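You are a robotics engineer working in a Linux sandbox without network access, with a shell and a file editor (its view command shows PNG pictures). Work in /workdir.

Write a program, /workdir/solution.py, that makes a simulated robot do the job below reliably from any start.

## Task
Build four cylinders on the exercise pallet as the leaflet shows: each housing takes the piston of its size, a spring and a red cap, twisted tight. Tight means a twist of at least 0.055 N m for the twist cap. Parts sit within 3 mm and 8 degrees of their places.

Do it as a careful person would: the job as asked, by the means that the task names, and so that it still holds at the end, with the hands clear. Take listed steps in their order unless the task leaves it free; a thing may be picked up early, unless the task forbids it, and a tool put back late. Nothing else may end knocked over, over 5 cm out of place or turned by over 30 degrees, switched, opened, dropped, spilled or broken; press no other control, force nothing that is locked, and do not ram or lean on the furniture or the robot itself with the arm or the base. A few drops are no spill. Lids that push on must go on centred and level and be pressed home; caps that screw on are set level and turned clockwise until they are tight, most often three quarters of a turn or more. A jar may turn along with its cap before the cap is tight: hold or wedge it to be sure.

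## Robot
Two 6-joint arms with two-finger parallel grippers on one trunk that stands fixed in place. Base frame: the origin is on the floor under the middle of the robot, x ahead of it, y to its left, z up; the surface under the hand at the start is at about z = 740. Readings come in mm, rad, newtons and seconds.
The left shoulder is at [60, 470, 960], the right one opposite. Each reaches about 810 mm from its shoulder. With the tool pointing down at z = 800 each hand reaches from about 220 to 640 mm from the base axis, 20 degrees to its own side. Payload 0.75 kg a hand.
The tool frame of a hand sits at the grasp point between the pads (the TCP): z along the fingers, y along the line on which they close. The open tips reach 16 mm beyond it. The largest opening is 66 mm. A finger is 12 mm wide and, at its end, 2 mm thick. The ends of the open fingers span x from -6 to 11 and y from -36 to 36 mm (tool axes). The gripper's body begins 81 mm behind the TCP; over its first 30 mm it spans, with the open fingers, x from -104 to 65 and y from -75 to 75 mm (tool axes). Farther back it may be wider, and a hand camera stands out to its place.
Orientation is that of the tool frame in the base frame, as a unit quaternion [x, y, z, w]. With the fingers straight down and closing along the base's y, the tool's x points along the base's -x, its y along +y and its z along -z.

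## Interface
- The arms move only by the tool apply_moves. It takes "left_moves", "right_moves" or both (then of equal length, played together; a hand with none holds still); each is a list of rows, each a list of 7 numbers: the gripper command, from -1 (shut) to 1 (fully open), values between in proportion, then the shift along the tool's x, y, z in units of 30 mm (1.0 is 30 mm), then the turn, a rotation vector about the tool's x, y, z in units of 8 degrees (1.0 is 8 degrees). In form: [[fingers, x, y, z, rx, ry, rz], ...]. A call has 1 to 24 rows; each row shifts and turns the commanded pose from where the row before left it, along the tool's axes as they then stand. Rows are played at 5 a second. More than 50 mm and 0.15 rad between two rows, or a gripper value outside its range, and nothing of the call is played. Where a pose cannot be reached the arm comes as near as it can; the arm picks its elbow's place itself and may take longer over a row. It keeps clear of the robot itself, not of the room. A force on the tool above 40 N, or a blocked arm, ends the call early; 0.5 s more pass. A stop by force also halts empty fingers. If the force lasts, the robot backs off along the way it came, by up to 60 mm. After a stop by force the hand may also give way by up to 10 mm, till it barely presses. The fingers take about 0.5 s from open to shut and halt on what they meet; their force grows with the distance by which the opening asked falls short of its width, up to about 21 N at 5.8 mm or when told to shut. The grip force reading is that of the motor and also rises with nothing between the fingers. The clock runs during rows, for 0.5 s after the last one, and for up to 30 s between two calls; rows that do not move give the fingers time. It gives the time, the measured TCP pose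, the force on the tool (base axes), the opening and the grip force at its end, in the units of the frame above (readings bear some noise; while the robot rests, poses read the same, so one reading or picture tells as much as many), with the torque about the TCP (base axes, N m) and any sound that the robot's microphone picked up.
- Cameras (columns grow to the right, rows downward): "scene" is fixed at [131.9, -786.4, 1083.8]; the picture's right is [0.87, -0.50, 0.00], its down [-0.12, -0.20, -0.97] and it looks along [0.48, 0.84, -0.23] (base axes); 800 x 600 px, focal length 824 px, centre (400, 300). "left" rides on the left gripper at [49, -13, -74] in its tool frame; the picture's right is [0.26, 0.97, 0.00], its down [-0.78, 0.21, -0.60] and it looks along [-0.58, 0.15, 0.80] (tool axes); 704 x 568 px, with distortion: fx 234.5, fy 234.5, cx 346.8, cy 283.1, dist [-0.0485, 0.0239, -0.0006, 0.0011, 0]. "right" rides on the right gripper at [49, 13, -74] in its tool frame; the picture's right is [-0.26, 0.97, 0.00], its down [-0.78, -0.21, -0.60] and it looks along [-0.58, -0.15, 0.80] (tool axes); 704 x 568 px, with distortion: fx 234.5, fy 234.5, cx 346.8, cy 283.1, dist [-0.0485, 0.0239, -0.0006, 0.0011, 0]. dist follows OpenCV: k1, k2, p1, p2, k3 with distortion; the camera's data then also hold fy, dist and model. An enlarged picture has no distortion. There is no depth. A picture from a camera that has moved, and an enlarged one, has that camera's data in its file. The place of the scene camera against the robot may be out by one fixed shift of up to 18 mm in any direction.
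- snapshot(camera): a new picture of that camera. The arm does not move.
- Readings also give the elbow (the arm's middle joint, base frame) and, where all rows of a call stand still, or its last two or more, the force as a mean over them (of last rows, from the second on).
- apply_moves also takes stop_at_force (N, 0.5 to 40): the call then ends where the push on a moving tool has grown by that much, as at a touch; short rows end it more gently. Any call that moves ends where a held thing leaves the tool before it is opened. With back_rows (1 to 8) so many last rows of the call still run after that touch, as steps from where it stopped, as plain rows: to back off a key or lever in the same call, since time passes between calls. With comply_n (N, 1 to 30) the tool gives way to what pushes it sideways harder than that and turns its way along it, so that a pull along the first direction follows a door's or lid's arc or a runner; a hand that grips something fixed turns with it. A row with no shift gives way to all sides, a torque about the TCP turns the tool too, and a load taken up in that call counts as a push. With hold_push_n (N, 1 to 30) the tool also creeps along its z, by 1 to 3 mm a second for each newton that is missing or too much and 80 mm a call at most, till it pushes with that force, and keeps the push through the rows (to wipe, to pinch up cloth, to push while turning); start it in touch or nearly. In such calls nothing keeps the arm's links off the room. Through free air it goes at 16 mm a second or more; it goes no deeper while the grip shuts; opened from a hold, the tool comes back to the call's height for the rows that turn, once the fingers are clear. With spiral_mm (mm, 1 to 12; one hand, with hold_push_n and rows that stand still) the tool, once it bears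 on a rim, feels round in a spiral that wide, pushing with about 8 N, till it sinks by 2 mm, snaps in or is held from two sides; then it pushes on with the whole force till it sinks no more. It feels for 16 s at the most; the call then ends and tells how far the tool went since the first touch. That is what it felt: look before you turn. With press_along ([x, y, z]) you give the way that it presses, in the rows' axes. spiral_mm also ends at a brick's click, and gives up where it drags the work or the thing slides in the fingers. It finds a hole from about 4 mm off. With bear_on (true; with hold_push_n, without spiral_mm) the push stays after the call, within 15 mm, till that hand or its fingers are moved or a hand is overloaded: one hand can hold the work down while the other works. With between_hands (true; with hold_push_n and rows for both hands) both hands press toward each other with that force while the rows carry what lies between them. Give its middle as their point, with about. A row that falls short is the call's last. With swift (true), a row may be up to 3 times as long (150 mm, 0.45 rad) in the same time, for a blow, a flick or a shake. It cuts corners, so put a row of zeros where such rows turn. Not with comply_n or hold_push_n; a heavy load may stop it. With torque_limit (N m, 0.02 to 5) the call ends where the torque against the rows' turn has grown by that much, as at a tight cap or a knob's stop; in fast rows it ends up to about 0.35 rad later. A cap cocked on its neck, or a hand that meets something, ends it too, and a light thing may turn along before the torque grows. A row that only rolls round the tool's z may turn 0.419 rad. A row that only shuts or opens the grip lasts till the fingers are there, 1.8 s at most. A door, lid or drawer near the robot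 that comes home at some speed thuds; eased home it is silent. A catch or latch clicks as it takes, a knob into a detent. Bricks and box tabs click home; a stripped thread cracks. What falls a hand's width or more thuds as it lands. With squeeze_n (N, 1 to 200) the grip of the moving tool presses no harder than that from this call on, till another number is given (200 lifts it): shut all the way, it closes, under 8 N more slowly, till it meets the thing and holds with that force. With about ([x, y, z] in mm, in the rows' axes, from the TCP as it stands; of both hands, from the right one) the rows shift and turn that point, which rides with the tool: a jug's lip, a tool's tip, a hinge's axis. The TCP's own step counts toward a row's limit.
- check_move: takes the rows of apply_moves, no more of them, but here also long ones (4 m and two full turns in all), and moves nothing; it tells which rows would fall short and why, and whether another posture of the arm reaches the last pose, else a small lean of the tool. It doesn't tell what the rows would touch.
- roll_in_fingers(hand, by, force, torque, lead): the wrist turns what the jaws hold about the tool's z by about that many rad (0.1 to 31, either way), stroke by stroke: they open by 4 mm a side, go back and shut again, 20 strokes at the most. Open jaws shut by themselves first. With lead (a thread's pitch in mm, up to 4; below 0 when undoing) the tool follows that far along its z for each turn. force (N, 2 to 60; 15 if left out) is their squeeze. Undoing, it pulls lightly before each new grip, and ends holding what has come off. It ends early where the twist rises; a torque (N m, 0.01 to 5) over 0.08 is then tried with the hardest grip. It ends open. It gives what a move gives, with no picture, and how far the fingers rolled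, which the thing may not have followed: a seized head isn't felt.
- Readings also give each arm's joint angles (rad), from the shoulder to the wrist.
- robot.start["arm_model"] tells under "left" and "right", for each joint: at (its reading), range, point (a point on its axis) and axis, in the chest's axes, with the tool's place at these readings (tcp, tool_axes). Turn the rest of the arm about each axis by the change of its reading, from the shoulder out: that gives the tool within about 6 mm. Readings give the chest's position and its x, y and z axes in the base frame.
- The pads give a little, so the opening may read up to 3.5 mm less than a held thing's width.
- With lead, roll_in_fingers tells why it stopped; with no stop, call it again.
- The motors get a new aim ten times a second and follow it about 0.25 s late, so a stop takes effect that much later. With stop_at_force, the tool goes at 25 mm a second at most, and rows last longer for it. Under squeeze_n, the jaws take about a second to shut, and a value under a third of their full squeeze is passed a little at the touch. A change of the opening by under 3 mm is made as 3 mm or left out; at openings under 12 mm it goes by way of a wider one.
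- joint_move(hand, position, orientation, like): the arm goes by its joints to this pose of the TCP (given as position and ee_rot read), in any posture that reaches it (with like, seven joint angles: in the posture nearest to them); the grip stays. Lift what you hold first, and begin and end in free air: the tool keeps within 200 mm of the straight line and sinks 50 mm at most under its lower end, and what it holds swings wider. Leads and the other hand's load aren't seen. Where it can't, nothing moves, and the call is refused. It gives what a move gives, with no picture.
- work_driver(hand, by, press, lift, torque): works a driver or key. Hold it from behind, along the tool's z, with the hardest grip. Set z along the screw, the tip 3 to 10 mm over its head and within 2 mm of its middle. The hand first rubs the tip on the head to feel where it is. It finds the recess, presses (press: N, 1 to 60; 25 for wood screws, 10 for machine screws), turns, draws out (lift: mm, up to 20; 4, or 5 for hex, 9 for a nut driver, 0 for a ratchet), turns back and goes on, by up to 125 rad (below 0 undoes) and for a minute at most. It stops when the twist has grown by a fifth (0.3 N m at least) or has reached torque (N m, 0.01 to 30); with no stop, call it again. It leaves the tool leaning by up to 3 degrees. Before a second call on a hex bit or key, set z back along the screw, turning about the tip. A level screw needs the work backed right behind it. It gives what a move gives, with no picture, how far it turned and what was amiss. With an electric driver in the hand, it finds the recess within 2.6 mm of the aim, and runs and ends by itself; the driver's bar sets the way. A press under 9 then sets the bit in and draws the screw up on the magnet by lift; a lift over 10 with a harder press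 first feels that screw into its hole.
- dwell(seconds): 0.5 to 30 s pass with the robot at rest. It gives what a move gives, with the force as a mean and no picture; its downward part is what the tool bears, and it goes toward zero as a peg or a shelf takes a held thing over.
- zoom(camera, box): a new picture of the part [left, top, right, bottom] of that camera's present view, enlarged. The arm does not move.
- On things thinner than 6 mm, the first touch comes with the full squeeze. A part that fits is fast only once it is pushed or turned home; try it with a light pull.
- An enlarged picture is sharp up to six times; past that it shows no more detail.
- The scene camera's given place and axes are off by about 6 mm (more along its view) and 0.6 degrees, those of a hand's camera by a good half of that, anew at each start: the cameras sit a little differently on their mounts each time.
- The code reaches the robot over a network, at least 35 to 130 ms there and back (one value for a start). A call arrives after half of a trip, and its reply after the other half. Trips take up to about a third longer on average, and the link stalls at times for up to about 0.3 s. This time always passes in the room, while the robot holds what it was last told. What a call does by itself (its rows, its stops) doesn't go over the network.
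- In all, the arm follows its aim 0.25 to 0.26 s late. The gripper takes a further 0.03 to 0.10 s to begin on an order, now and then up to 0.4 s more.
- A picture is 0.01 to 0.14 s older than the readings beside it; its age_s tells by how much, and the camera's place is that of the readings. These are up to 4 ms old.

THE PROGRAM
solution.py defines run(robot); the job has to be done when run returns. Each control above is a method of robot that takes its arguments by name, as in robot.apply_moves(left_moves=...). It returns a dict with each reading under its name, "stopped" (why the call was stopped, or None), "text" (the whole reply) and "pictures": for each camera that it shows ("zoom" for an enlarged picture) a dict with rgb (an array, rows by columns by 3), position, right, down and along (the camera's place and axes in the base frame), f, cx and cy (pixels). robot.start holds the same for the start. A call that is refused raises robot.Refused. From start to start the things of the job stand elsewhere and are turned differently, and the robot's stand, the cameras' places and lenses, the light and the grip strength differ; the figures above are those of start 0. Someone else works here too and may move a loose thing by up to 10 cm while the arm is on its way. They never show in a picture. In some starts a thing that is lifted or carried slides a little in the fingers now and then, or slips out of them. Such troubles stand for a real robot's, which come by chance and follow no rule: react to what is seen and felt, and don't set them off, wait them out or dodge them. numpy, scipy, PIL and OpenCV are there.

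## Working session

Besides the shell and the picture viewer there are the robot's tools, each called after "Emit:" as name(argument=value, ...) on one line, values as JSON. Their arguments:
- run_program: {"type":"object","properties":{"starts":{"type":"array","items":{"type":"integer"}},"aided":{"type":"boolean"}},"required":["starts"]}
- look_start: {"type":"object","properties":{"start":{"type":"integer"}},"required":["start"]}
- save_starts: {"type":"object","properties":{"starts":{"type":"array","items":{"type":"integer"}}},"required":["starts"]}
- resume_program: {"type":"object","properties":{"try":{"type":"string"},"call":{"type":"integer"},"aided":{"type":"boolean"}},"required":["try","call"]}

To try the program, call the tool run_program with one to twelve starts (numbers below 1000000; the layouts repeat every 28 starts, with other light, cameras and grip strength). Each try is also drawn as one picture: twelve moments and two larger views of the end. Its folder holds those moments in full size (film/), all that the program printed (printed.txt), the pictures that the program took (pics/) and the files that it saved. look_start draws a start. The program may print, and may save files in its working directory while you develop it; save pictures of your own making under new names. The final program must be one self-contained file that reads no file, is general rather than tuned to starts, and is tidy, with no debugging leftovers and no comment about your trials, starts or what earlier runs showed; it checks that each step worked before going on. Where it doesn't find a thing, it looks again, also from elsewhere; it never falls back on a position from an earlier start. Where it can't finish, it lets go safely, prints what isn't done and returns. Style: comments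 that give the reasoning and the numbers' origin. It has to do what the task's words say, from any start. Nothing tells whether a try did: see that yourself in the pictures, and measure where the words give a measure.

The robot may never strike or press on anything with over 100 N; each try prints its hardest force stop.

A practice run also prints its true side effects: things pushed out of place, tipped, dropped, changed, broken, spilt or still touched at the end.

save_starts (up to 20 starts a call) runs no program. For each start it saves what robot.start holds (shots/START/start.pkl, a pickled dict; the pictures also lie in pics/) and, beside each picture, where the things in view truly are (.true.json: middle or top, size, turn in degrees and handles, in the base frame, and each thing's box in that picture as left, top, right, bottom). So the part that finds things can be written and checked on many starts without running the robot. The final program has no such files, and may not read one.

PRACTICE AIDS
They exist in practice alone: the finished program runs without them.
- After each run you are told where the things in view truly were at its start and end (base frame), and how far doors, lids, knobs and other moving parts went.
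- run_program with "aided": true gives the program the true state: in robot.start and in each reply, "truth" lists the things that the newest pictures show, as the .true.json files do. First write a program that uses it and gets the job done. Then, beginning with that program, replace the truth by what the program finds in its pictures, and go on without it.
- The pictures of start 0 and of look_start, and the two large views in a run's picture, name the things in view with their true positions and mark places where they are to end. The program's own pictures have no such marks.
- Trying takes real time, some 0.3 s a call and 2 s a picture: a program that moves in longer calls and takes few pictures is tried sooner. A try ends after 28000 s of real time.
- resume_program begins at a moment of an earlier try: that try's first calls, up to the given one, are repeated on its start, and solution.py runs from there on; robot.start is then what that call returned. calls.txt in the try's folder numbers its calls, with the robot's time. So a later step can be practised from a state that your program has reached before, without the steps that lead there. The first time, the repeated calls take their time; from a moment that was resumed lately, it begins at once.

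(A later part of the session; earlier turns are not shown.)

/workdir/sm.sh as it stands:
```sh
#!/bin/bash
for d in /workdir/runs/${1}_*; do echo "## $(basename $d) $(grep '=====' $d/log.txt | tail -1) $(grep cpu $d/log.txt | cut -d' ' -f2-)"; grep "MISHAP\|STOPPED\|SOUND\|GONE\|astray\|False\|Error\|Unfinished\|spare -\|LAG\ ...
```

Emit:
run_program(starts=[280,281,282,283,284,285,286,287,288,289,290,291], aided=true)

```text
start 280: the program ran to its end; ended at 1298 s after 861 calls; force stops 0; side effects: none; picture: runs/060_start280/film.png
truly, at the start (base frame, mm): narrow housing middle [678.0, 380.0, 757.0], turned -113.0 degrees; narrow piston middle [486.0, 362.0, 760.0], turned -126.0 degrees; piston spring middle [691.0, -351.0, 747.0], turned -92.0 degrees; wide housing middle [556.0, 338.0, 760.0], turned -47.0 degrees; piston spring middle [562.0, -361.0, 756.0], turned 169.0 degrees; wide housing middle [634.0, 450.0, 758.0], turned -96.0 degrees; wide piston middle [469.0, 323.0, 760.0], turned 77.0 degrees; piston spring middle [407.0, -256.0, 748.0], turned -173.0 degrees; wide housing middle [525.0, 189.0, 760.0], turned -11.0 degrees; wide piston middle [656.0, 317.0, 760.0], turned -78.0 degrees; piston spring middle [513.0, -224.0, 756.0], turned 100.0 degrees; twist cap middle [611.0, -140.0, 762.0], turned -89.0 degrees; twist cap middle [611.0, -210.0, 762.0], turned -64.0 degrees; twist cap middle [612.0, -279.0, 762.0], turned -39.0 degrees; twist cap middle [613.0, -349.0, 762.0], turned -14.0 degrees; exercise pallet middle [520.0, 35.0, 772.0], turned -90.0 degrees
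truly, at the end (base frame, mm): narrow housing middle [576.0, 68.0, 801.0], turned -170.0 degrees; wide housing middle [576.0, -1.0, 801.0], turned -176.0 degrees; wide housing middle [464.0, 0.0, 801.0], turned 116.0 degrees; wide housing middle [465.0, 69.0, 801.0], turned -110.0 degrees; wide piston middle [464.0, 0.0, 804.0], turned -151.0 degrees; twist cap middle [576.0, -1.0, 814.0], turned -78.0 degrees; twist cap middle [465.0, 69.0, 814.0], turned -110.0 degrees; twist cap middle [464.0, 0.0, 814.0], turned -48.0 degrees; hose plug middle [498.0, -422.0, 746.0], turned -90.0 degrees; hose plug middle [498.0, -458.0, 746.0], turned 90.0 degrees; hose plug middle [498.0, -487.0, 746.0], turned -90.0 degrees; hose plug middle [498.0, 492.0, 746.0], turned 90.0 degrees; housing board middle [565.0, 300.0, 744.0], turned -90.0 degrees; cap board middle [570.0, -243.0, 753.0], turned -89.0 degrees; hose plug middle [498.0, -523.0, 746.0], turned 90.0 degrees; hose plug middle [498.0, 528.0, 746.0], turned -90.0 degrees
The far left cylinder is built; its cap took 0.07 N m.
The far right cylinder is built; its cap took 0.07 N m.
The near left cylinder is built; its cap took 0.15 N m.
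The near right cylinder is built; its cap took 0.11 N m.
DONE
calls 861 real 1999

start 281: the program ran to its end; ended at 1185 s after 765 calls; force stops 1, the hardest at 40 N; side effects: none; picture: runs/060_start281/film.png
truly, at the start (base frame, mm): narrow housing middle [635.0, 418.0, 760.0], turned 81.0 degrees; narrow piston middle [485.0, 358.0, 760.0], turned 154.0 degrees; piston spring middle [504.0, -177.0, 756.0], turned -130.0 degrees; wide housing middle [483.0, 230.0, 760.0], turned -176.0 degrees; wide piston middle [677.0, 251.0, 755.0], turned 124.0 degrees; piston spring middle [553.0, -330.0, 756.0], turned -79.0 degrees; wide housing middle [542.0, 342.0, 760.0], turned -61.0 degrees; wide piston middle [612.0, 284.0, 760.0], turned -90.0 degrees; piston spring middle [498.0, -277.0, 756.0], turned 136.0 degrees; wide housing middle [629.0, 190.0, 760.0], turned 35.0 degrees; wide piston middle [454.0, 440.0, 755.0], turned -48.0 degrees; piston spring middle [483.0, -233.0, 756.0], turned -29.0 degrees; twist cap middle [602.0, -132.0, 762.0], turned -88.0 degrees; twist cap middle [604.0, -201.0, 762.0], turned -63.0 degrees; twist cap middle [606.0, -271.0, 762.0], turned -38.0 degrees; twist cap middle [608.0, -341.0, 762.0], turned -13.0 degrees
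truly, at the end (base frame, mm): narrow housing middle [576.0, 68.0, 801.0], turned -1.0 degrees; narrow piston middle [577.0, 68.0, 804.0], turned -146.0 degrees; wide housing middle [574.0, 0.0, 801.0], turned -134.0 degrees; wide piston middle [574.0, -1.0, 804.0], turned 36.0 degrees; wide housing middle [464.0, 2.0, 801.0], turned -121.0 degrees; wide piston middle [465.0, 69.0, 804.0], turned -132.0 degrees; wide housing middle [465.0, 69.0, 801.0], turned 2.0 degrees; wide piston middle [464.0, 2.0, 804.0], turned -122.0 degrees; twist cap middle [574.0, 0.0, 814.0], turned 143.0 degrees; twist cap middle [576.0, 68.0, 814.0], turned -81.0 degrees; twist cap middle [465.0, 69.0, 814.0], turned -48.0 degrees; twist cap middle [464.0, 2.0, 814.0], turned -54.0 degrees; hose plug middle [498.0, -422.0, 746.0], turned -90.0 degrees; hose plug middle [498.0, -458.0, 746.0], turned 90.0 degrees; hose plug middle [498.0, 492.0, 746.0], turned 90.0 degrees; housing board middle [565.0, 300.0, 744.0], turned -90.0 degrees
The far left cylinder is built; its cap took 0.08 N m.
Not sure: the far right cap is on and was turned, but not felt to be tight.
The near left cylinder is built; its cap took 0.06 N m.
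The near right cylinder is built; its cap took 0.08 N m.
DONE
calls 765 real 1826

start 282: the program ran to its end; ended at 1267 s after 870 calls; force stops 0; side effects: none; picture: runs/060_start282/film.png
truly, at the start (base frame, mm): narrow housing middle [467.0, 232.0, 760.0], turned -71.0 degrees; narrow piston middle [621.0, 329.0, 760.0], turned 71.0 degrees; piston spring middle [646.0, -358.0, 756.0], turned -17.0 degrees; wide housing middle [645.0, 200.0, 760.0], turned 97.0 degrees; piston spring middle [476.0, -188.0, 756.0], turned -70.0 degrees; wide housing middle [452.0, 307.0, 757.0], turned 48.0 degrees; wide piston middle [589.0, 133.0, 747.0], turned 16.0 degrees; piston spring middle [495.0, -289.0, 756.0], turned -100.0 degrees; wide housing middle [671.0, 272.0, 759.0], turned -4.0 degrees; wide piston middle [621.0, 276.0, 760.0], turned -168.0 degrees; piston spring middle [457.0, -351.0, 756.0], turned -36.0 degrees; twist cap middle [599.0, -134.0, 762.0], turned -91.0 degrees; twist cap middle [598.0, -204.0, 762.0], turned -66.0 degrees; twist cap middle [597.0, -274.0, 762.0], turned -41.0 degrees; twist cap middle [595.0, -343.0, 762.0], turned -16.0 degrees; exercise pallet middle [520.0, 35.0, 772.0], turned -90.0 degrees
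truly, at the end (base frame, mm): narrow housing middle [575.0, 68.0, 801.0], turned 29.0 degrees; narrow piston middle [575.0, 68.0, 804.0], turned 35.0 degrees; piston spring middle [464.0, 0.0, 804.0], turned -129.0 degrees; wide housing middle [576.0, 0.0, 801.0], turned 64.0 degrees; wide piston middle [464.0, 1.0, 804.0], turned 152.0 degrees; wide housing middle [465.0, 69.0, 801.0], turned 138.0 degrees; wide piston middle [465.0, 70.0, 804.0], turned -158.0 degrees; wide housing middle [464.0, 1.0, 801.0], turned -79.0 degrees; wide piston middle [576.0, -1.0, 804.0], turned 68.0 degrees; twist cap middle [575.0, 68.0, 814.0], turned -112.0 degrees; twist cap middle [576.0, 0.0, 814.0], turned -95.0 degrees; twist cap middle [465.0, 69.0, 814.0], turned -112.0 degrees; twist cap middle [464.0, 1.0, 814.0], turned -54.0 degrees; hose plug middle [498.0, -458.0, 746.0], turned 90.0 degrees; hose plug middle [498.0, -487.0, 746.0], turned -90.0 degrees; hose plug middle [498.0, 492.0, 746.0], turned 90.0 degrees
The far left cylinder is built; its cap took 0.08 N m.
The far right cylinder is built; its cap took 0.10 N m.
The near left cylinder is built; its cap took 0.07 N m.
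The near right cylinder is built; its cap took 0.15 N m.
DONE
calls 870 real 2038

start 283: the program ran to its end; ended at 1287 s after 831 calls; force stops 0; side effects: none; picture: runs/060_start283/film.png
truly, at the start (base frame, mm): narrow housing middle [456.0, 254.0, 758.0], turned 127.0 degrees; narrow piston middle [639.0, 257.0, 760.0], turned -16.0 degrees; piston spring middle [673.0, -90.0, 748.0], turned 0.0 degrees; wide housing middle [601.0, 170.0, 760.0], turned -77.0 degrees; wide piston middle [438.0, 315.0, 747.0], turned 39.0 degrees; piston spring middle [558.0, -171.0, 756.0], turned -122.0 degrees; wide housing middle [483.0, 424.0, 760.0], turned -31.0 degrees; wide piston middle [587.0, 469.0, 748.0], turned -35.0 degrees; piston spring middle [427.0, -280.0, 748.0], turned -157.0 degrees; wide housing middle [604.0, 324.0, 760.0], turned 118.0 degrees; wide piston middle [566.0, 253.0, 760.0], turned -173.0 degrees; piston spring middle [472.0, -233.0, 756.0], turned -53.0 degrees; twist cap middle [610.0, -126.0, 762.0], turned -90.0 degrees; twist cap middle [610.0, -195.0, 762.0], turned -65.0 degrees; twist cap middle [610.0, -265.0, 762.0], turned -40.0 degrees; twist cap middle [610.0, -334.0, 762.0], turned -15.0 degrees
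truly, at the end (base frame, mm): narrow housing middle [575.0, 68.0, 801.0], turned -139.0 degrees; piston spring middle [465.0, 2.0, 804.0], turned 64.0 degrees; wide housing middle [575.0, 0.0, 801.0], turned -159.0 degrees; wide housing middle [464.0, 2.0, 801.0], turned -137.0 degrees; wide piston middle [464.0, 2.0, 804.0], turned 94.0 degrees; wide housing middle [465.0, 69.0, 801.0], turned 15.0 degrees; wide piston middle [466.0, 69.0, 804.0], turned 52.0 degrees; twist cap middle [575.0, 68.0, 814.0], turned -140.0 degrees; twist cap middle [575.0, 0.0, 814.0], turned 162.0 degrees; twist cap middle [465.0, 69.0, 814.0], turned -41.0 degrees; twist cap middle [464.0, 2.0, 814.0], turned -51.0 degrees; hose plug middle [498.0, -422.0, 746.0], turned -90.0 degrees; hose plug middle [498.0, -458.0, 746.0], turned 90.0 degrees; hose plug middle [498.0, 492.0, 746.0], turned 90.0 degrees; housing board middle [565.0, 300.0, 744.0], turned -90.0 degrees; hose plug middle [498.0, -523.0, 746.0], turned 90.0 degrees
The far left cylinder is built; its cap took 0.12 N m.
The far right cylinder is built; its cap took 0.08 N m.
The near left cylinder is built; its cap took 0.15 N m.
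The near right cylinder is built; its cap took 0.11 N m.
DONE
calls 831 real 1943

start 284: the program ran to its end; ended at 1190 s after 822 calls; force stops 0; side effects: none; picture: runs/060_start284/film.png
truly, at the start (base frame, mm): narrow housing middle [455.0, 279.0, 758.0], turned 122.0 degrees; narrow piston middle [508.0, 368.0, 760.0], turned -172.0 degrees; piston spring middle [498.0, -116.0, 756.0], turned 151.0 degrees; wide housing middle [628.0, 250.0, 760.0], turned 34.0 degrees; wide piston middle [530.0, 221.0, 760.0], turned -94.0 degrees; piston spring middle [495.0, -155.0, 756.0], turned 178.0 degrees; wide housing middle [459.0, 399.0, 758.0], turned -102.0 degrees; wide piston middle [571.0, 471.0, 747.0], turned -4.0 degrees; piston spring middle [434.0, -257.0, 748.0], turned -125.0 degrees; wide housing middle [609.0, 361.0, 760.0], turned 136.0 degrees; wide piston middle [663.0, 329.0, 760.0], turned -113.0 degrees; piston spring middle [504.0, -228.0, 756.0], turned 165.0 degrees; twist cap middle [610.0, -126.0, 762.0], turned -90.0 degrees; twist cap middle [610.0, -195.0, 762.0], turned -65.0 degrees; twist cap middle [610.0, -265.0, 762.0], turned -40.0 degrees; twist cap middle [610.0, -335.0, 762.0], turned -15.0 degrees
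truly, at the end (base frame, mm): narrow housing middle [575.0, 68.0, 801.0], turned -128.0 degrees; piston spring middle [577.0, -1.0, 804.0], turned 146.0 degrees; wide housing middle [576.0, 0.0, 801.0], turned -53.0 degrees; wide piston middle [576.0, 0.0, 804.0], turned 146.0 degrees; wide housing middle [465.0, 68.0, 801.0], turned -13.0 degrees; wide piston middle [465.0, 2.0, 804.0], turned -71.0 degrees; piston spring middle [466.0, 68.0, 804.0], turned 161.0 degrees; wide housing middle [465.0, 2.0, 801.0], turned 74.0 degrees; wide piston middle [465.0, 69.0, 804.0], turned -163.0 degrees; twist cap middle [576.0, 0.0, 814.0], turned -140.0 degrees; twist cap middle [465.0, 68.0, 814.0], turned -71.0 degrees; twist cap middle [465.0, 2.0, 814.0], turned -33.0 degrees; housing board middle [566.0, 299.0, 744.0], turned -92.0 degrees; cap board middle [567.0, -230.0, 753.0], turned -90.0 degrees; air hose middle [601.0, -440.0, 743.0]; air hose middle [601.0, 510.0, 743.0]
The far left cylinder is built; its cap took 0.08 N m.
The far right cylinder is built; its cap took 0.07 N m.
The near left cylinder is built; its cap took 0.11 N m.
The near right cylinder is built; its cap took 0.07 N m.
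DONE
calls 822 real 1833

start 285: the program ran to its end; ended at 452 s after 337 calls; force stops 0; side effects: none; picture: runs/060_start285/film.png
truly, at the start (base frame, mm): narrow housing middle [472.0, 412.0, 760.0], turned -54.0 degrees; narrow piston middle [663.0, 258.0, 760.0], turned -127.0 degrees; piston spring middle [483.0, -118.0, 756.0], turned -39.0 degrees; wide housing middle [555.0, 312.0, 760.0], turned -9.0 degrees; wide piston middle [506.0, 475.0, 760.0], turned 77.0 degrees; piston spring middle [559.0, -175.0, 756.0], turned 170.0 degrees; wide housing middle [638.0, 211.0, 760.0], turned 100.0 degrees; wide piston middle [508.0, 241.0, 760.0], turned -144.0 degrees; piston spring middle [479.0, -279.0, 756.0], turned 90.0 degrees; wide housing middle [472.0, 323.0, 760.0], turned -27.0 degrees; wide piston middle [548.0, 519.0, 747.0], turned 0.0 degrees; piston spring middle [519.0, -173.0, 756.0], turned 70.0 degrees; twist cap middle [614.0, -79.0, 762.0], turned -94.0 degrees; twist cap middle [610.0, -148.0, 762.0], turned -69.0 degrees; twist cap middle [605.0, -218.0, 762.0], turned -44.0 degrees; twist cap middle [601.0, -287.0, 762.0], turned -19.0 degrees
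truly, at the end (base frame, mm): narrow housing middle [558.0, 274.0, 771.0], turned -49.0 degrees; narrow piston middle [663.0, 258.0, 760.0], turned -127.0 degrees; piston spring middle [483.0, -118.0, 756.0], turned -39.0 degrees; wide housing middle [555.0, 313.0, 760.0], turned -9.0 degrees; piston spring middle [559.0, -175.0, 756.0], turned 170.0 degrees; wide housing middle [638.0, 211.0, 760.0], turned 100.0 degrees; piston spring middle [479.0, -279.0, 756.0], turned 90.0 degrees; piston spring middle [519.0, -173.0, 756.0], turned 70.0 degrees; twist cap middle [614.0, -79.0, 762.0], turned -94.0 degrees; twist cap middle [610.0, -148.0, 762.0], turned -69.0 degrees; twist cap middle [605.0, -218.0, 762.0], turned -44.0 degrees; twist cap middle [601.0, -287.0, 762.0], turned -19.0 degrees; exercise pallet middle [520.0, 85.0, 772.0], turned -90.0 degrees; pallet fixture middle [520.0, 85.0, 755.0], turned -90.0 degrees; housing board middle [565.0, 350.0, 744.0], turned -90.0 degrees; cylinder leaflet middle [800.0, 72.0, 873.0], turned -87.0 degrees
stop
calls 337 real 993

start 286: the program ran to its end; ended at 1768 s after 1161 calls; force stops 1, the hardest at 40 N; side effects: none; picture: runs/060_start286/film.png
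truly, at the start (base frame, mm): narrow housing middle [534.0, 274.0, 760.0], turned 76.0 degrees; narrow piston middle [458.0, 213.0, 746.0], turned -53.0 degrees; piston spring middle [666.0, -68.0, 747.0], turned -6.0 degrees; wide housing middle [549.0, 426.0, 760.0], turned 33.0 degrees; wide piston middle [456.0, 439.0, 755.0], turned -18.0 degrees; piston spring middle [663.0, -251.0, 756.0], turned 169.0 degrees; wide housing middle [632.0, 377.0, 760.0], turned 165.0 degrees; wide piston middle [597.0, 237.0, 760.0], turned 100.0 degrees; piston spring middle [442.0, -214.0, 747.0], turned 92.0 degrees; wide housing middle [640.0, 307.0, 760.0], turned -4.0 degrees; wide piston middle [483.0, 398.0, 760.0], turned 158.0 degrees; piston spring middle [448.0, -287.0, 747.0], turned 92.0 degrees; twist cap middle [610.0, -126.0, 762.0], turned -90.0 degrees; twist cap middle [610.0, -195.0, 762.0], turned -65.0 degrees; twist cap middle [610.0, -265.0, 762.0], turned -40.0 degrees; twist cap middle [610.0, -334.0, 762.0], turned -15.0 degrees
truly, at the end (base frame, mm): narrow housing middle [576.0, 68.0, 801.0], turned -1.0 degrees; narrow piston middle [575.0, 68.0, 804.0], turned -10.0 degrees; piston spring middle [467.0, 69.0, 804.0], turned 175.0 degrees; wide housing middle [575.0, 0.0, 801.0], turned -149.0 degrees; wide piston middle [465.0, 2.0, 804.0], turned -131.0 degrees; wide housing middle [465.0, 2.0, 801.0], turned 110.0 degrees; wide piston middle [574.0, -1.0, 804.0], turned -27.0 degrees; wide housing middle [465.0, 69.0, 801.0], turned -74.0 degrees; wide piston middle [466.0, 69.0, 804.0], turned 109.0 degrees; twist cap middle [576.0, 68.0, 814.0], turned -152.0 degrees; twist cap middle [575.0, 0.0, 814.0], turned -158.0 degrees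; twist cap middle [465.0, 69.0, 814.0], turned -99.0 degrees; twist cap middle [465.0, 2.0, 814.0], turned -46.0 degrees; hose plug middle [498.0, -422.0, 746.0], turned -90.0 degrees; hose plug middle [498.0, 492.0, 746.0], turned 90.0 degrees; housing board middle [574.0, 319.0, 744.0], turned -87.0 degrees
The far left cylinder is built; its cap took 0.09 N m.
The far right cylinder is built; its cap took 0.10 N m.
The near left cylinder is built; its cap took 0.13 N m.
The near right cylinder is built; its cap took 0.12 N m.
DONE
calls 1161 real 2501

start 287: the program ran to its end; ended at 1374 s after 905 calls; force stops 0; side effects: none; picture: runs/060_start287/film.png
truly, at the start (base frame, mm): narrow housing middle [466.0, 450.0, 758.0], turned 1.0 degrees; narrow piston middle [691.0, 281.0, 746.0], turned 90.0 degrees; piston spring middle [565.0, -287.0, 756.0], turned 83.0 degrees; wide housing middle [637.0, 196.0, 760.0], turned 174.0 degrees; wide piston middle [602.0, 262.0, 760.0], turned -33.0 degrees; piston spring middle [495.0, -167.0, 756.0], turned -9.0 degrees; wide housing middle [619.0, 349.0, 760.0], turned -70.0 degrees; wide piston middle [435.0, 383.0, 747.0], turned -94.0 degrees; piston spring middle [518.0, -255.0, 756.0], turned 90.0 degrees; wide housing middle [457.0, 201.0, 759.0], turned 91.0 degrees; wide piston middle [476.0, 264.0, 760.0], turned 27.0 degrees; piston spring middle [465.0, -315.0, 747.0], turned -105.0 degrees; twist cap middle [624.0, -135.0, 762.0], turned -89.0 degrees; twist cap middle [625.0, -205.0, 762.0], turned -64.0 degrees; twist cap middle [626.0, -274.0, 762.0], turned -39.0 degrees; twist cap middle [628.0, -344.0, 762.0], turned -14.0 degrees
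truly, at the end (base frame, mm): narrow housing middle [576.0, 69.0, 801.0], turned -157.0 degrees; narrow piston middle [576.0, 70.0, 804.0], turned 44.0 degrees; piston spring middle [465.0, 1.0, 804.0], turned 97.0 degrees; wide housing middle [576.0, 0.0, 801.0], turned 108.0 degrees; wide piston middle [466.0, 69.0, 804.0], turned -88.0 degrees; piston spring middle [575.0, 70.0, 804.0], turned 13.0 degrees; wide housing middle [463.0, 1.0, 801.0], turned -143.0 degrees; wide piston middle [464.0, 1.0, 804.0], turned 127.0 degrees; piston spring middle [576.0, 1.0, 804.0], turned 46.0 degrees; wide housing middle [465.0, 69.0, 801.0], turned -179.0 degrees; twist cap middle [576.0, 69.0, 814.0], turned -141.0 degrees; twist cap middle [576.0, 0.0, 814.0], turned -135.0 degrees; twist cap middle [465.0, 69.0, 814.0], turned -50.0 degrees; twist cap middle [463.0, 1.0, 814.0], turned -49.0 degrees; hose plug middle [498.0, -422.0, 746.0], turned -90.0 degrees; hose plug middle [498.0, 492.0, 746.0], turned 90.0 degrees
The far left cylinder is built; its cap took 0.08 N m.
The far right cylinder is built; its cap took 0.08 N m.
The near left cylinder is built; its cap took 0.11 N m.
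The near right cylinder is built; its cap took 0.08 N m.
DONE
calls 905 real 2073

start 288: the program ran to its end; ended at 1378 s after 883 calls; force stops 0; side effects: none; picture: runs/060_start288/film.png
truly, at the start (base frame, mm): narrow housing middle [585.0, 333.0, 760.0], turned 167.0 degrees; narrow piston middle [689.0, 360.0, 746.0], turned -80.0 degrees; piston spring middle [478.0, -383.0, 748.0], turned -130.0 degrees; wide housing middle [476.0, 242.0, 760.0], turned 32.0 degrees; wide piston middle [571.0, 401.0, 760.0], turned -169.0 degrees; piston spring middle [504.0, -195.0, 756.0], turned 150.0 degrees; wide housing middle [624.0, 436.0, 760.0], turned 168.0 degrees; wide piston middle [469.0, 307.0, 760.0], turned -62.0 degrees; piston spring middle [411.0, -263.0, 748.0], turned -122.0 degrees; wide housing middle [673.0, 197.0, 758.0], turned -105.0 degrees; wide piston middle [542.0, 227.0, 760.0], turned -80.0 degrees; piston spring middle [498.0, -320.0, 756.0], turned -49.0 degrees; twist cap middle [610.0, -126.0, 762.0], turned -90.0 degrees; twist cap middle [610.0, -195.0, 762.0], turned -65.0 degrees; twist cap middle [610.0, -265.0, 762.0], turned -40.0 degrees; twist cap middle [610.0, -335.0, 762.0], turned -15.0 degrees
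truly, at the end (base frame, mm): narrow housing middle [576.0, 68.0, 801.0], turned 94.0 degrees; wide housing middle [576.0, 1.0, 801.0], turned 141.0 degrees; wide piston middle [466.0, 1.0, 804.0], turned 169.0 degrees; wide piston middle [576.0, 1.0, 804.0], turned -162.0 degrees; piston spring middle [577.0, 1.0, 804.0], turned -114.0 degrees; twist cap middle [576.0, 68.0, 814.0], turned -90.0 degrees; twist cap middle [541.0, -83.0, 750.0], turned 25.0 degrees; twist cap middle [610.0, -265.0, 762.0], turned -40.0 degrees; twist cap middle [610.0, -335.0, 762.0], turned -15.0 degrees; exercise pallet middle [521.0, 35.0, 772.0], turned -90.0 degrees; pallet fixture middle [520.0, 35.0, 755.0], turned -90.0 degrees; cylinder leaflet middle [805.0, 35.0, 873.0], turned -90.0 degrees; hose plug middle [498.0, -422.0, 746.0], turned -90.0 degrees; hose plug middle [498.0, -458.0, 746.0], turned 90.0 degrees; cap board middle [566.0, -230.0, 753.0], turned -90.0 degrees; hose plug middle [498.0, -487.0, 746.0], turned -90.0 degrees
y", line 478, in carry_out
    raise Unfinished(f"the {LEAFLET[pocket][step].name} would not go into the {pocket} pocket")
g_calibration.Unfinished: the red cap would not go into the far right pocket

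calls 883 real 2096

start 289: the program ran to its end; ended at 1073 s after 709 calls; force stops 0; side effects: none; picture: runs/060_start289/film.png
truly, at the start (base frame, mm): narrow housing middle [586.0, 373.0, 760.0], turned 52.0 degrees; narrow piston middle [487.0, 235.0, 760.0], turned 50.0 degrees; piston spring middle [524.0, -180.0, 756.0], turned 20.0 degrees; wide housing middle [484.0, 331.0, 760.0], turned -166.0 degrees; wide piston middle [604.0, 178.0, 760.0], turned -130.0 degrees; piston spring middle [665.0, -371.0, 756.0], turned 16.0 degrees; wide housing middle [671.0, 418.0, 759.0], turned -155.0 degrees; wide piston middle [432.0, 404.0, 747.0], turned -142.0 degrees; piston spring middle [509.0, -257.0, 756.0], turned -159.0 degrees; wide housing middle [585.0, 238.0, 760.0], turned 154.0 degrees; wide piston middle [525.0, 196.0, 760.0], turned -90.0 degrees; piston spring middle [443.0, -240.0, 748.0], turned -64.0 degrees; twist cap middle [626.0, -135.0, 762.0], turned -92.0 degrees; twist cap middle [623.0, -205.0, 762.0], turned -67.0 degrees; twist cap middle [620.0, -274.0, 762.0], turned -42.0 degrees; twist cap middle [618.0, -344.0, 762.0], turned -17.0 degrees
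truly, at the end (base frame, mm): narrow housing middle [575.0, 69.0, 801.0], turned -36.0 degrees; wide housing middle [575.0, 1.0, 801.0], turned -79.0 degrees; piston spring middle [466.0, 3.0, 804.0], turned 30.0 degrees; wide housing middle [464.0, 2.0, 801.0], turned 134.0 degrees; wide piston middle [464.0, 3.0, 804.0], turned -152.0 degrees; wide housing middle [464.0, 69.0, 801.0], turned 112.0 degrees; twist cap middle [575.0, 69.0, 814.0], turned -160.0 degrees; twist cap middle [575.0, 1.0, 814.0], turned -84.0 degrees; twist cap middle [464.0, 69.0, 814.0], turned -105.0 degrees; twist cap middle [464.0, 2.0, 814.0], turned -47.0 degrees; hose plug middle [498.0, -422.0, 746.0], turned -90.0 degrees; hose plug middle [498.0, 492.0, 746.0], turned 90.0 degrees; housing board middle [565.0, 300.0, 744.0], turned -90.0 degrees; hose plug middle [498.0, 528.0, 746.0], turned -90.0 degrees; cap board middle [578.0, -237.0, 753.0], turned -92.0 degrees; hose plug middle [498.0, 557.0, 746.0], turned 90.0 degrees
The far left cylinder is built; its cap took 0.09 N m.
The far right cylinder is built; its cap took 0.08 N m.
The near left cylinder is built; its cap took 0.09 N m.
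The near right cylinder is built; its cap took 0.11 N m.
DONE
calls 709 real 1664

start 290: the program ran to its end; ended at 1553 s after 1030 calls; force stops 0; side effects: none; picture: runs/060_start290/film.png
truly, at the start (base frame, mm): narrow housing middle [665.0, 344.0, 758.0], turned -164.0 degrees; narrow piston middle [465.0, 447.0, 752.0], turned 110.0 degrees; piston spring middle [486.0, -193.0, 756.0], turned 89.0 degrees; wide housing middle [460.0, 190.0, 760.0], turned -4.0 degrees; wide piston middle [502.0, 430.0, 760.0], turned -147.0 degrees; piston spring middle [662.0, -102.0, 756.0], turned 60.0 degrees; wide housing middle [567.0, 420.0, 760.0], turned 88.0 degrees; wide piston middle [471.0, 324.0, 760.0], turned -98.0 degrees; piston spring middle [427.0, -337.0, 748.0], turned -57.0 degrees; wide housing middle [596.0, 217.0, 760.0], turned 26.0 degrees; wide piston middle [531.0, 224.0, 760.0], turned 98.0 degrees; piston spring middle [439.0, -257.0, 748.0], turned -12.0 degrees; twist cap middle [612.0, -135.0, 762.0], turned -90.0 degrees; twist cap middle [613.0, -204.0, 762.0], turned -65.0 degrees; twist cap middle [613.0, -274.0, 762.0], turned -40.0 degrees; twist cap middle [613.0, -343.0, 762.0], turned -15.0 degrees
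truly, at the end (base frame, mm): narrow housing middle [576.0, 69.0, 801.0], turned 139.0 degrees; wide housing middle [576.0, 0.0, 801.0], turned 78.0 degrees; wide piston middle [464.0, 1.0, 804.0], turned 123.0 degrees; piston spring middle [465.0, 67.0, 804.0], turned 112.0 degrees; wide housing middle [464.0, 0.0, 801.0], turned 18.0 degrees; wide piston middle [465.0, 68.0, 804.0], turned -171.0 degrees; piston spring middle [465.0, 2.0, 804.0], turned -120.0 degrees; wide housing middle [465.0, 68.0, 801.0], turned -49.0 degrees; twist cap middle [576.0, 69.0, 814.0], turned -133.0 degrees; twist cap middle [576.0, 0.0, 814.0], turned -91.0 degrees; twist cap middle [465.0, 68.0, 814.0], turned -72.0 degrees; twist cap middle [464.0, 0.0, 814.0], turned -46.0 degrees; hose plug middle [498.0, -422.0, 746.0], turned -90.0 degrees; housing board middle [555.0, 295.0, 744.0], turned -90.0 degrees; hose plug middle [498.0, 492.0, 746.0], turned 90.0 degrees; cap board middle [570.0, -236.0, 753.0], turned -89.0 degrees
The far left cylinder is built; its cap took 0.09 N m.
The far right cylinder is built; its cap took 0.07 N m.
Not sure: the near left cap is on and was turned, but not felt to be tight.
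The near right cylinder is built; its cap took 0.10 N m.
DONE
calls 1030 real 2418

start 291: the program ran to its end; ended at 1399 s after 987 calls; force stops 0; side effects: none; picture: runs/060_start291/film.png
truly, at the start (base frame, mm): narrow housing middle [676.0, 430.0, 758.0], turned 180.0 degrees; narrow piston middle [438.0, 276.0, 746.0], turned 123.0 degrees; piston spring middle [540.0, -290.0, 756.0], turned 137.0 degrees; wide housing middle [460.0, 219.0, 759.0], turned 76.0 degrees; wide piston middle [627.0, 186.0, 760.0], turned 122.0 degrees; piston spring middle [535.0, -229.0, 756.0], turned 6.0 degrees; wide housing middle [634.0, 365.0, 760.0], turned 84.0 degrees; wide piston middle [524.0, 284.0, 760.0], turned 151.0 degrees; piston spring middle [416.0, -288.0, 748.0], turned -61.0 degrees; wide housing middle [623.0, 276.0, 760.0], turned -3.0 degrees; wide piston middle [524.0, 326.0, 760.0], turned 113.0 degrees; piston spring middle [478.0, -207.0, 756.0], turned 24.0 degrees; twist cap middle [610.0, -126.0, 762.0], turned -90.0 degrees; twist cap middle [610.0, -195.0, 762.0], turned -65.0 degrees; twist cap middle [610.0, -265.0, 762.0], turned -40.0 degrees; twist cap middle [610.0, -334.0, 762.0], turned -15.0 degrees
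truly, at the end (base frame, mm): narrow housing middle [575.0, 69.0, 801.0], turned 109.0 degrees; narrow piston middle [575.0, 69.0, 804.0], turned 58.0 degrees; wide housing middle [575.0, 1.0, 801.0], turned -164.0 degrees; wide piston middle [465.0, 69.0, 804.0], turned 81.0 degrees; wide housing middle [464.0, 1.0, 801.0], turned 21.0 degrees; wide piston middle [575.0, 1.0, 804.0], turned -40.0 degrees; wide housing middle [465.0, 69.0, 801.0], turned -60.0 degrees; wide piston middle [464.0, 0.0, 804.0], turned 69.0 degrees; twist cap middle [575.0, 69.0, 814.0], turned -95.0 degrees; twist cap middle [575.0, 1.0, 814.0], turned 142.0 degrees; twist cap middle [465.0, 69.0, 814.0], turned -99.0 degrees; twist cap middle [464.0, 1.0, 814.0], turned -79.0 degrees; hose plug middle [498.0, -422.0, 746.0], turned -90.0 degrees; housing board middle [565.0, 300.0, 744.0], turned -90.0 degrees; hose plug middle [498.0, 492.0, 746.0], turned 90.0 degrees; cap board middle [566.0, -229.0, 753.0], turned -90.0 degrees
The far left cylinder is built; its cap took 0.10 N m.
Not sure: the far right cap is on and was turned, but not felt to be tight.
The near left cylinder is built; its cap took 0.09 N m.
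The near right cylinder is built; its cap took 0.12 N m.
DONE
calls 987 real 2143
```

```bash
cd /workdir; sed -i 's/MISHAP\\|/MISHAP\\|CHAOS\\|/' sm.sh; sed -i 's/\\|set down"/"/; s/STOPPED\\|//' sm.sh; ./sm.sh 060 84 12
```

```text
## 060_start280 #860 ===== end t 1293 real 1996 cpu 138.26
#158 CHAOS drop brass piston [570.3 115.3 853.2]
#160 MISHAP chaos: the held thing left the tool
#237 CHAOS drop blue piston [518.5 241.8 848.1]
#239 MISHAP chaos: the held thing left the tool
#395   down [ 2.3  0.4 25.8] spare -2.03 tilt [-8.4 -0. ]
#407   down [ 3.4  0.1 27.1] spare -2.79 tilt [-8.8  0.1]
#439 CHAOS drop black spring [ 563.4 -361.9  775.2]
#441 MISHAP chaos: the held thing left the tool
#504   down [ 2.5  0.5 25.5] spare -1.75 tilt [-8.5  0. ]
#518   down [ 2.9  0.1 25.1] spare -1.20 tilt [-8.3  0.2]
#741  seated? red cap False 0.83 [ 1.3 -0.3  1.2] tilt 4.79
#744  seated? red cap False 0.87 [ 1.7 -0.4  1.5] tilt 4.58
7.23 3|6.52 4|15.33 3|10.87 3|
## 060_start281 #764 ===== end t 1181 real 1825 cpu 107.80
#189 CHAOS drop blue piston [608.7 284.5 778.2]
#191 MISHAP chaos: the held thing left the tool
#243 CHAOS drop blue piston [457.1  74.5 843.1]
#245 MISHAP chaos: the held thing left the tool
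#249  seated? blue piston False 0.46 [ 3.1 -0.2  2.8] tilt 0.00
#252  seated? blue piston False 0.41 [ 4.5 -1.8  5.6] tilt 0.00
#253  astray 0.81 [-6.7  6.6 25.5] tilt 5.81
#268 CHAOS drop blue piston [463.5  70.7 829.9]
#270 MISHAP chaos: the held thing left the tool
#531 MISHAP stopped in row 3 (left hand): the force on the tool passed its limit at 
7.55 3|1.81 6|6.17 3|7.74 3|
## 060_start282 #869 ===== end t 1263 real 2035 cpu 163.52
#188 CHAOS drop blue piston [594.7 128.  761.5]
#190 MISHAP chaos: the held thing left the tool
#382   down [ 2.2  0.4 25.7] spare -1.92 tilt [-8.5 -0.2]
#487 CHAOS drop black spring [460.   -7.5 839. ]
#489 MISHAP chaos: the held thing left the tool
#493  seated? black spring False 0.66 [-0.1  0.   0. ] tilt 0.00
#496  seated? black spring False 0.62 [0.1 0.2 0. ] tilt 0.00
#497  astray 0.24 [-12.1 -10.3  37.4] tilt 13.96
#664  seated? red cap False 0.79 [ 0.5 -1.   1.1] tilt 4.17
#666  seated? red cap False 0.88 [ 0.5 -0.6  1.3] tilt 3.78
#667  astray 0.86 [ 0.6 -0.6 22.9] tilt 3.85
#676 CHAOS drop red cap [567.6 -14.9 841.1]
8.39 3|9.66 3|6.79 4|15.10 3|
## 060_start283 #830 ===== end t 1282 real 1940 cpu 133.94
#58 CHAOS drop silver housing [569.1  73.2 810.4]
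#60 MISHAP chaos: the held thing left the tool
#237 CHAOS drop blue piston [455.7  77.9 861.9]
#239 MISHAP chaos: the held thing left the tool
#242  seated? blue piston False 0.41 [ 4.  -0.9  4.5] tilt 0.00
#245  seated? blue piston False 0.40 [ 4.5 -1.5  5.7] tilt 0.00
#246  astray 0.79 [-5.7  7.8 25.3] tilt 6.90
#252 MISHAP the fingers did not close on the blue piston
#256  seated? blue piston False 0.12 [-6.5 -3.3 -4.8] tilt 0.00
#259  seated? blue piston False 0.15 [-2.1  2.2 -3.4] tilt 0.00
#260  astray 0.77 [-4.7  4.6 25.4] tilt 21.85
#274 CHAOS drop blue piston [456.9  70.8 835. ]
11.80 3|7.66 3|15.19 3|10.91 3|
## 060_start284 #821 ===== end t 1186 real 1831 cpu 173.86
#63 CHAOS drop silver housing [559.4  79.4 847.4]
#65 MISHAP chaos: the held thing left the tool
#68  seated? silver housing False 0.45 [-10.6   4.2   3.5] tilt 0.77
#70  seated? silver housing False 0.38 [-3.9  2.8 -3.2] tilt 6.42
#71  astray 0.80 [-11.6   4.6   4.5] tilt 0.22
#421 CHAOS drop black spring [460.8  41.2 861.9]
#423 MISHAP chaos: the held thing left the tool
#426  seated? black spring False 0.57 [-0.4 -0.1 -0.2] tilt 0.00
#430  seated? black spring False 0.66 [-0.4 -0.  -0.4] tilt 0.00
#431  astray 0.35 [ 25.6 -42.2   4.7] tilt 24.67
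#505   down [ 1.6 -0.  25.3] spare -1.51 tilt [-8.5  0.2]
#758 CHAOS drop red cap [529.3 -91.5 857.7]
8.38 3|6.95 3|10.96 3|7.27 3|
## 060_start285 #36 ===== 0 far left t 62 real 96 cpu 196.91
#59 CHAOS drop silver housing [481.8 405.2 785.3]
#61 MISHAP chaos: the held thing left the tool
#80 CHAOS drop silver housing [559.5 282.2 835.3]
#82 MISHAP chaos: the held thing left the tool
#114   GONE silver housing [714.1 185.7 770.9]
#234 MISHAP no way to grasp the silver housing
#251   GONE silver housing [721.6  50.  780. ]
#258 MISHAP no way to grasp the silver housing
#308   GONE silver housing [738.1 168.2 778.4]
#334   GONE silver housing [720.7 172.8 773.2]

## 060_start286 #1160 ===== end t 1764 real 2499 cpu 262.48
#305 CHAOS drop blue piston [481.6 397.7 790.2]
#307 MISHAP chaos: the held thing left the tool
#351 CHAOS drop blue piston [355.8  93.8 766.2]
#353 MISHAP chaos: the held thing left the tool
#522 CHAOS drop black spring [342.5 -30.5 780.1]
#524 MISHAP chaos: the held thing left the tool
#851   down [ 2.5  0.1 25.8] spare -1.78 tilt [-8.9  0.1]
#946 MISHAP stopped in row 3 (left hand): the force on the tool passed its limit at 
#1046  seated? red cap False 0.87 [1.4 0.2 1.4] tilt 3.93
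#1049  seated? red cap False 0.87 [1.4 0.1 1.2] tilt 3.68
#1050  astray 0.87 [ 1.1  0.3 23.1] tilt 3.65
9.38 3|10.30 3|12.62 3|11.63 3|
## 060_start287 #904 ===== end t 1370 real 2071 cpu 198.66
#69 CHAOS drop silver housing [570.2  79.8 820.5]
#71 MISHAP chaos: the held thing left the tool
#74  seated? silver housing False 0.38 [-4.1  4.6 -1.8] tilt 5.45
#76  seated? silver housing False 0.33 [-3.1  1.9 -4.6] tilt 6.09
#77  astray 0.77 [-11.    6.    4.2] tilt 0.26
#132 CHAOS drop green housing [462.4  88.7 844.4]
#134 MISHAP chaos: the held thing left the tool
#137  seated? green housing False 0.20 [  3.9   3.3 -15.3] tilt 6.98
#139  seated? green housing False 0.21 [  3.7   3.3 -14.2] tilt 3.61
#140  astray 0.81 [-7.1 16.   4.7] tilt 0.40
#188 MISHAP the brass piston is not where it was
#232 CHAOS drop brass piston [356.4  36.5 764.7]
7.87 3|8.47 3|11.07 3|7.74 3|
## 060_start288 #656 ===== 3 far right t 963 real 1612 cpu 253.10
#155 MISHAP the brass piston is not where it was
#172 CHAOS drop brass piston [503.4 101.  848.2]
#174 MISHAP chaos: the held thing left the tool
#196 MISHAP the brass piston is not where it was
#497 CHAOS drop black spring [465.   -4.1 839.2]
#499 MISHAP chaos: the held thing left the tool
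#503  seated? black spring False 0.66 [ 0.4 -0.5 -0. ] tilt 0.00
#506  seated? black spring False 0.65 [ 0.4 -0.5  0.2] tilt 0.00
#507  astray 0.27 [-0.4 -7.4 16.6] tilt 9.28
#673 CHAOS drop red cap [574.8  -7.  832.6]
#675 MISHAP chaos: the held thing left the tool
#679  seated? red cap False 0.33 [-0.  -1.1 -1.9] tilt 0.48
8.23 4|
## 060_start289 #708 ===== end t 1068 real 1661 cpu 116.38
#327   down [ 3.2  0.3 25.5] spare -1.72 tilt [-8.6 -0.2]
#343 LAG right 15.44 0.02
#517 LAG left 36.95 0.07
#517 MISHAP the arm fell short
8.98 3|7.91 3|8.77 3|10.90 3|
## 060_start290 #1029 ===== end t 1549 real 2415 cpu 271.66
#259 CHAOS drop blue piston [538.9 172.1 851.9]
#261 MISHAP chaos: the held thing left the tool
#302 MISHAP the black spring is not where it was
#398 CHAOS drop black spring [569.6  -9.5 842. ]
#400 MISHAP chaos: the held thing left the tool
#404  seated? black spring False 0.50 [ 0.   0.3 -0.5] tilt 0.00
#407  seated? black spring False 0.55 [-0.4  0.3  0.1] tilt 0.00
#408  astray 0.32 [ -0.4 -11.4  16.6] tilt 10.95
#452   down [ 1.8 -0.8 28.6] spare -4.81 tilt [-10.1   0.4]
#499   down [ 2.8  0.  25.4] spare -1.60 tilt [-8.3 -0.2]
#533 CHAOS drop black spring [493.8 -41.  856.2]
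#535 MISHAP chaos: the held thing left the tool
9.20 3|6.73 3|5.08 6|9.83 3|
## 060_start291 #986 ===== end t 1395 real 2140 cpu 182.00
#91 CHAOS drop yellow housing [501.2 176.5 835.8]
#93 MISHAP chaos: the held thing left the tool
#188 CHAOS drop green housing [454.7  12.9 811.1]
#190 MISHAP chaos: the held thing left the tool
#193  seated? green housing False 0.75 [-6.3  6.9  4.5] tilt 0.23
#195  seated? green housing False 0.76 [-6.3  7.   3.8] tilt 0.25
#196  astray 0.76 [-6.5  7.   3. ] tilt 0.24
#425 CHAOS drop black spring [ 479.4 -200.7  788.2]
#427 MISHAP chaos: the held thing left the tool
#493   down [ 3.   0.3 25.3] spare -1.53 tilt [-8.2 -0.1]
#505   down [ 2.5  0.7 25.5] spare -1.74 tilt [-8.6  0.3]
#518   down [ 2.5  0.4 25.2] spare -1.43 tilt [-8.2  0.3]
9.94 3|4.41 6|8.81 3|12.24 3|
```

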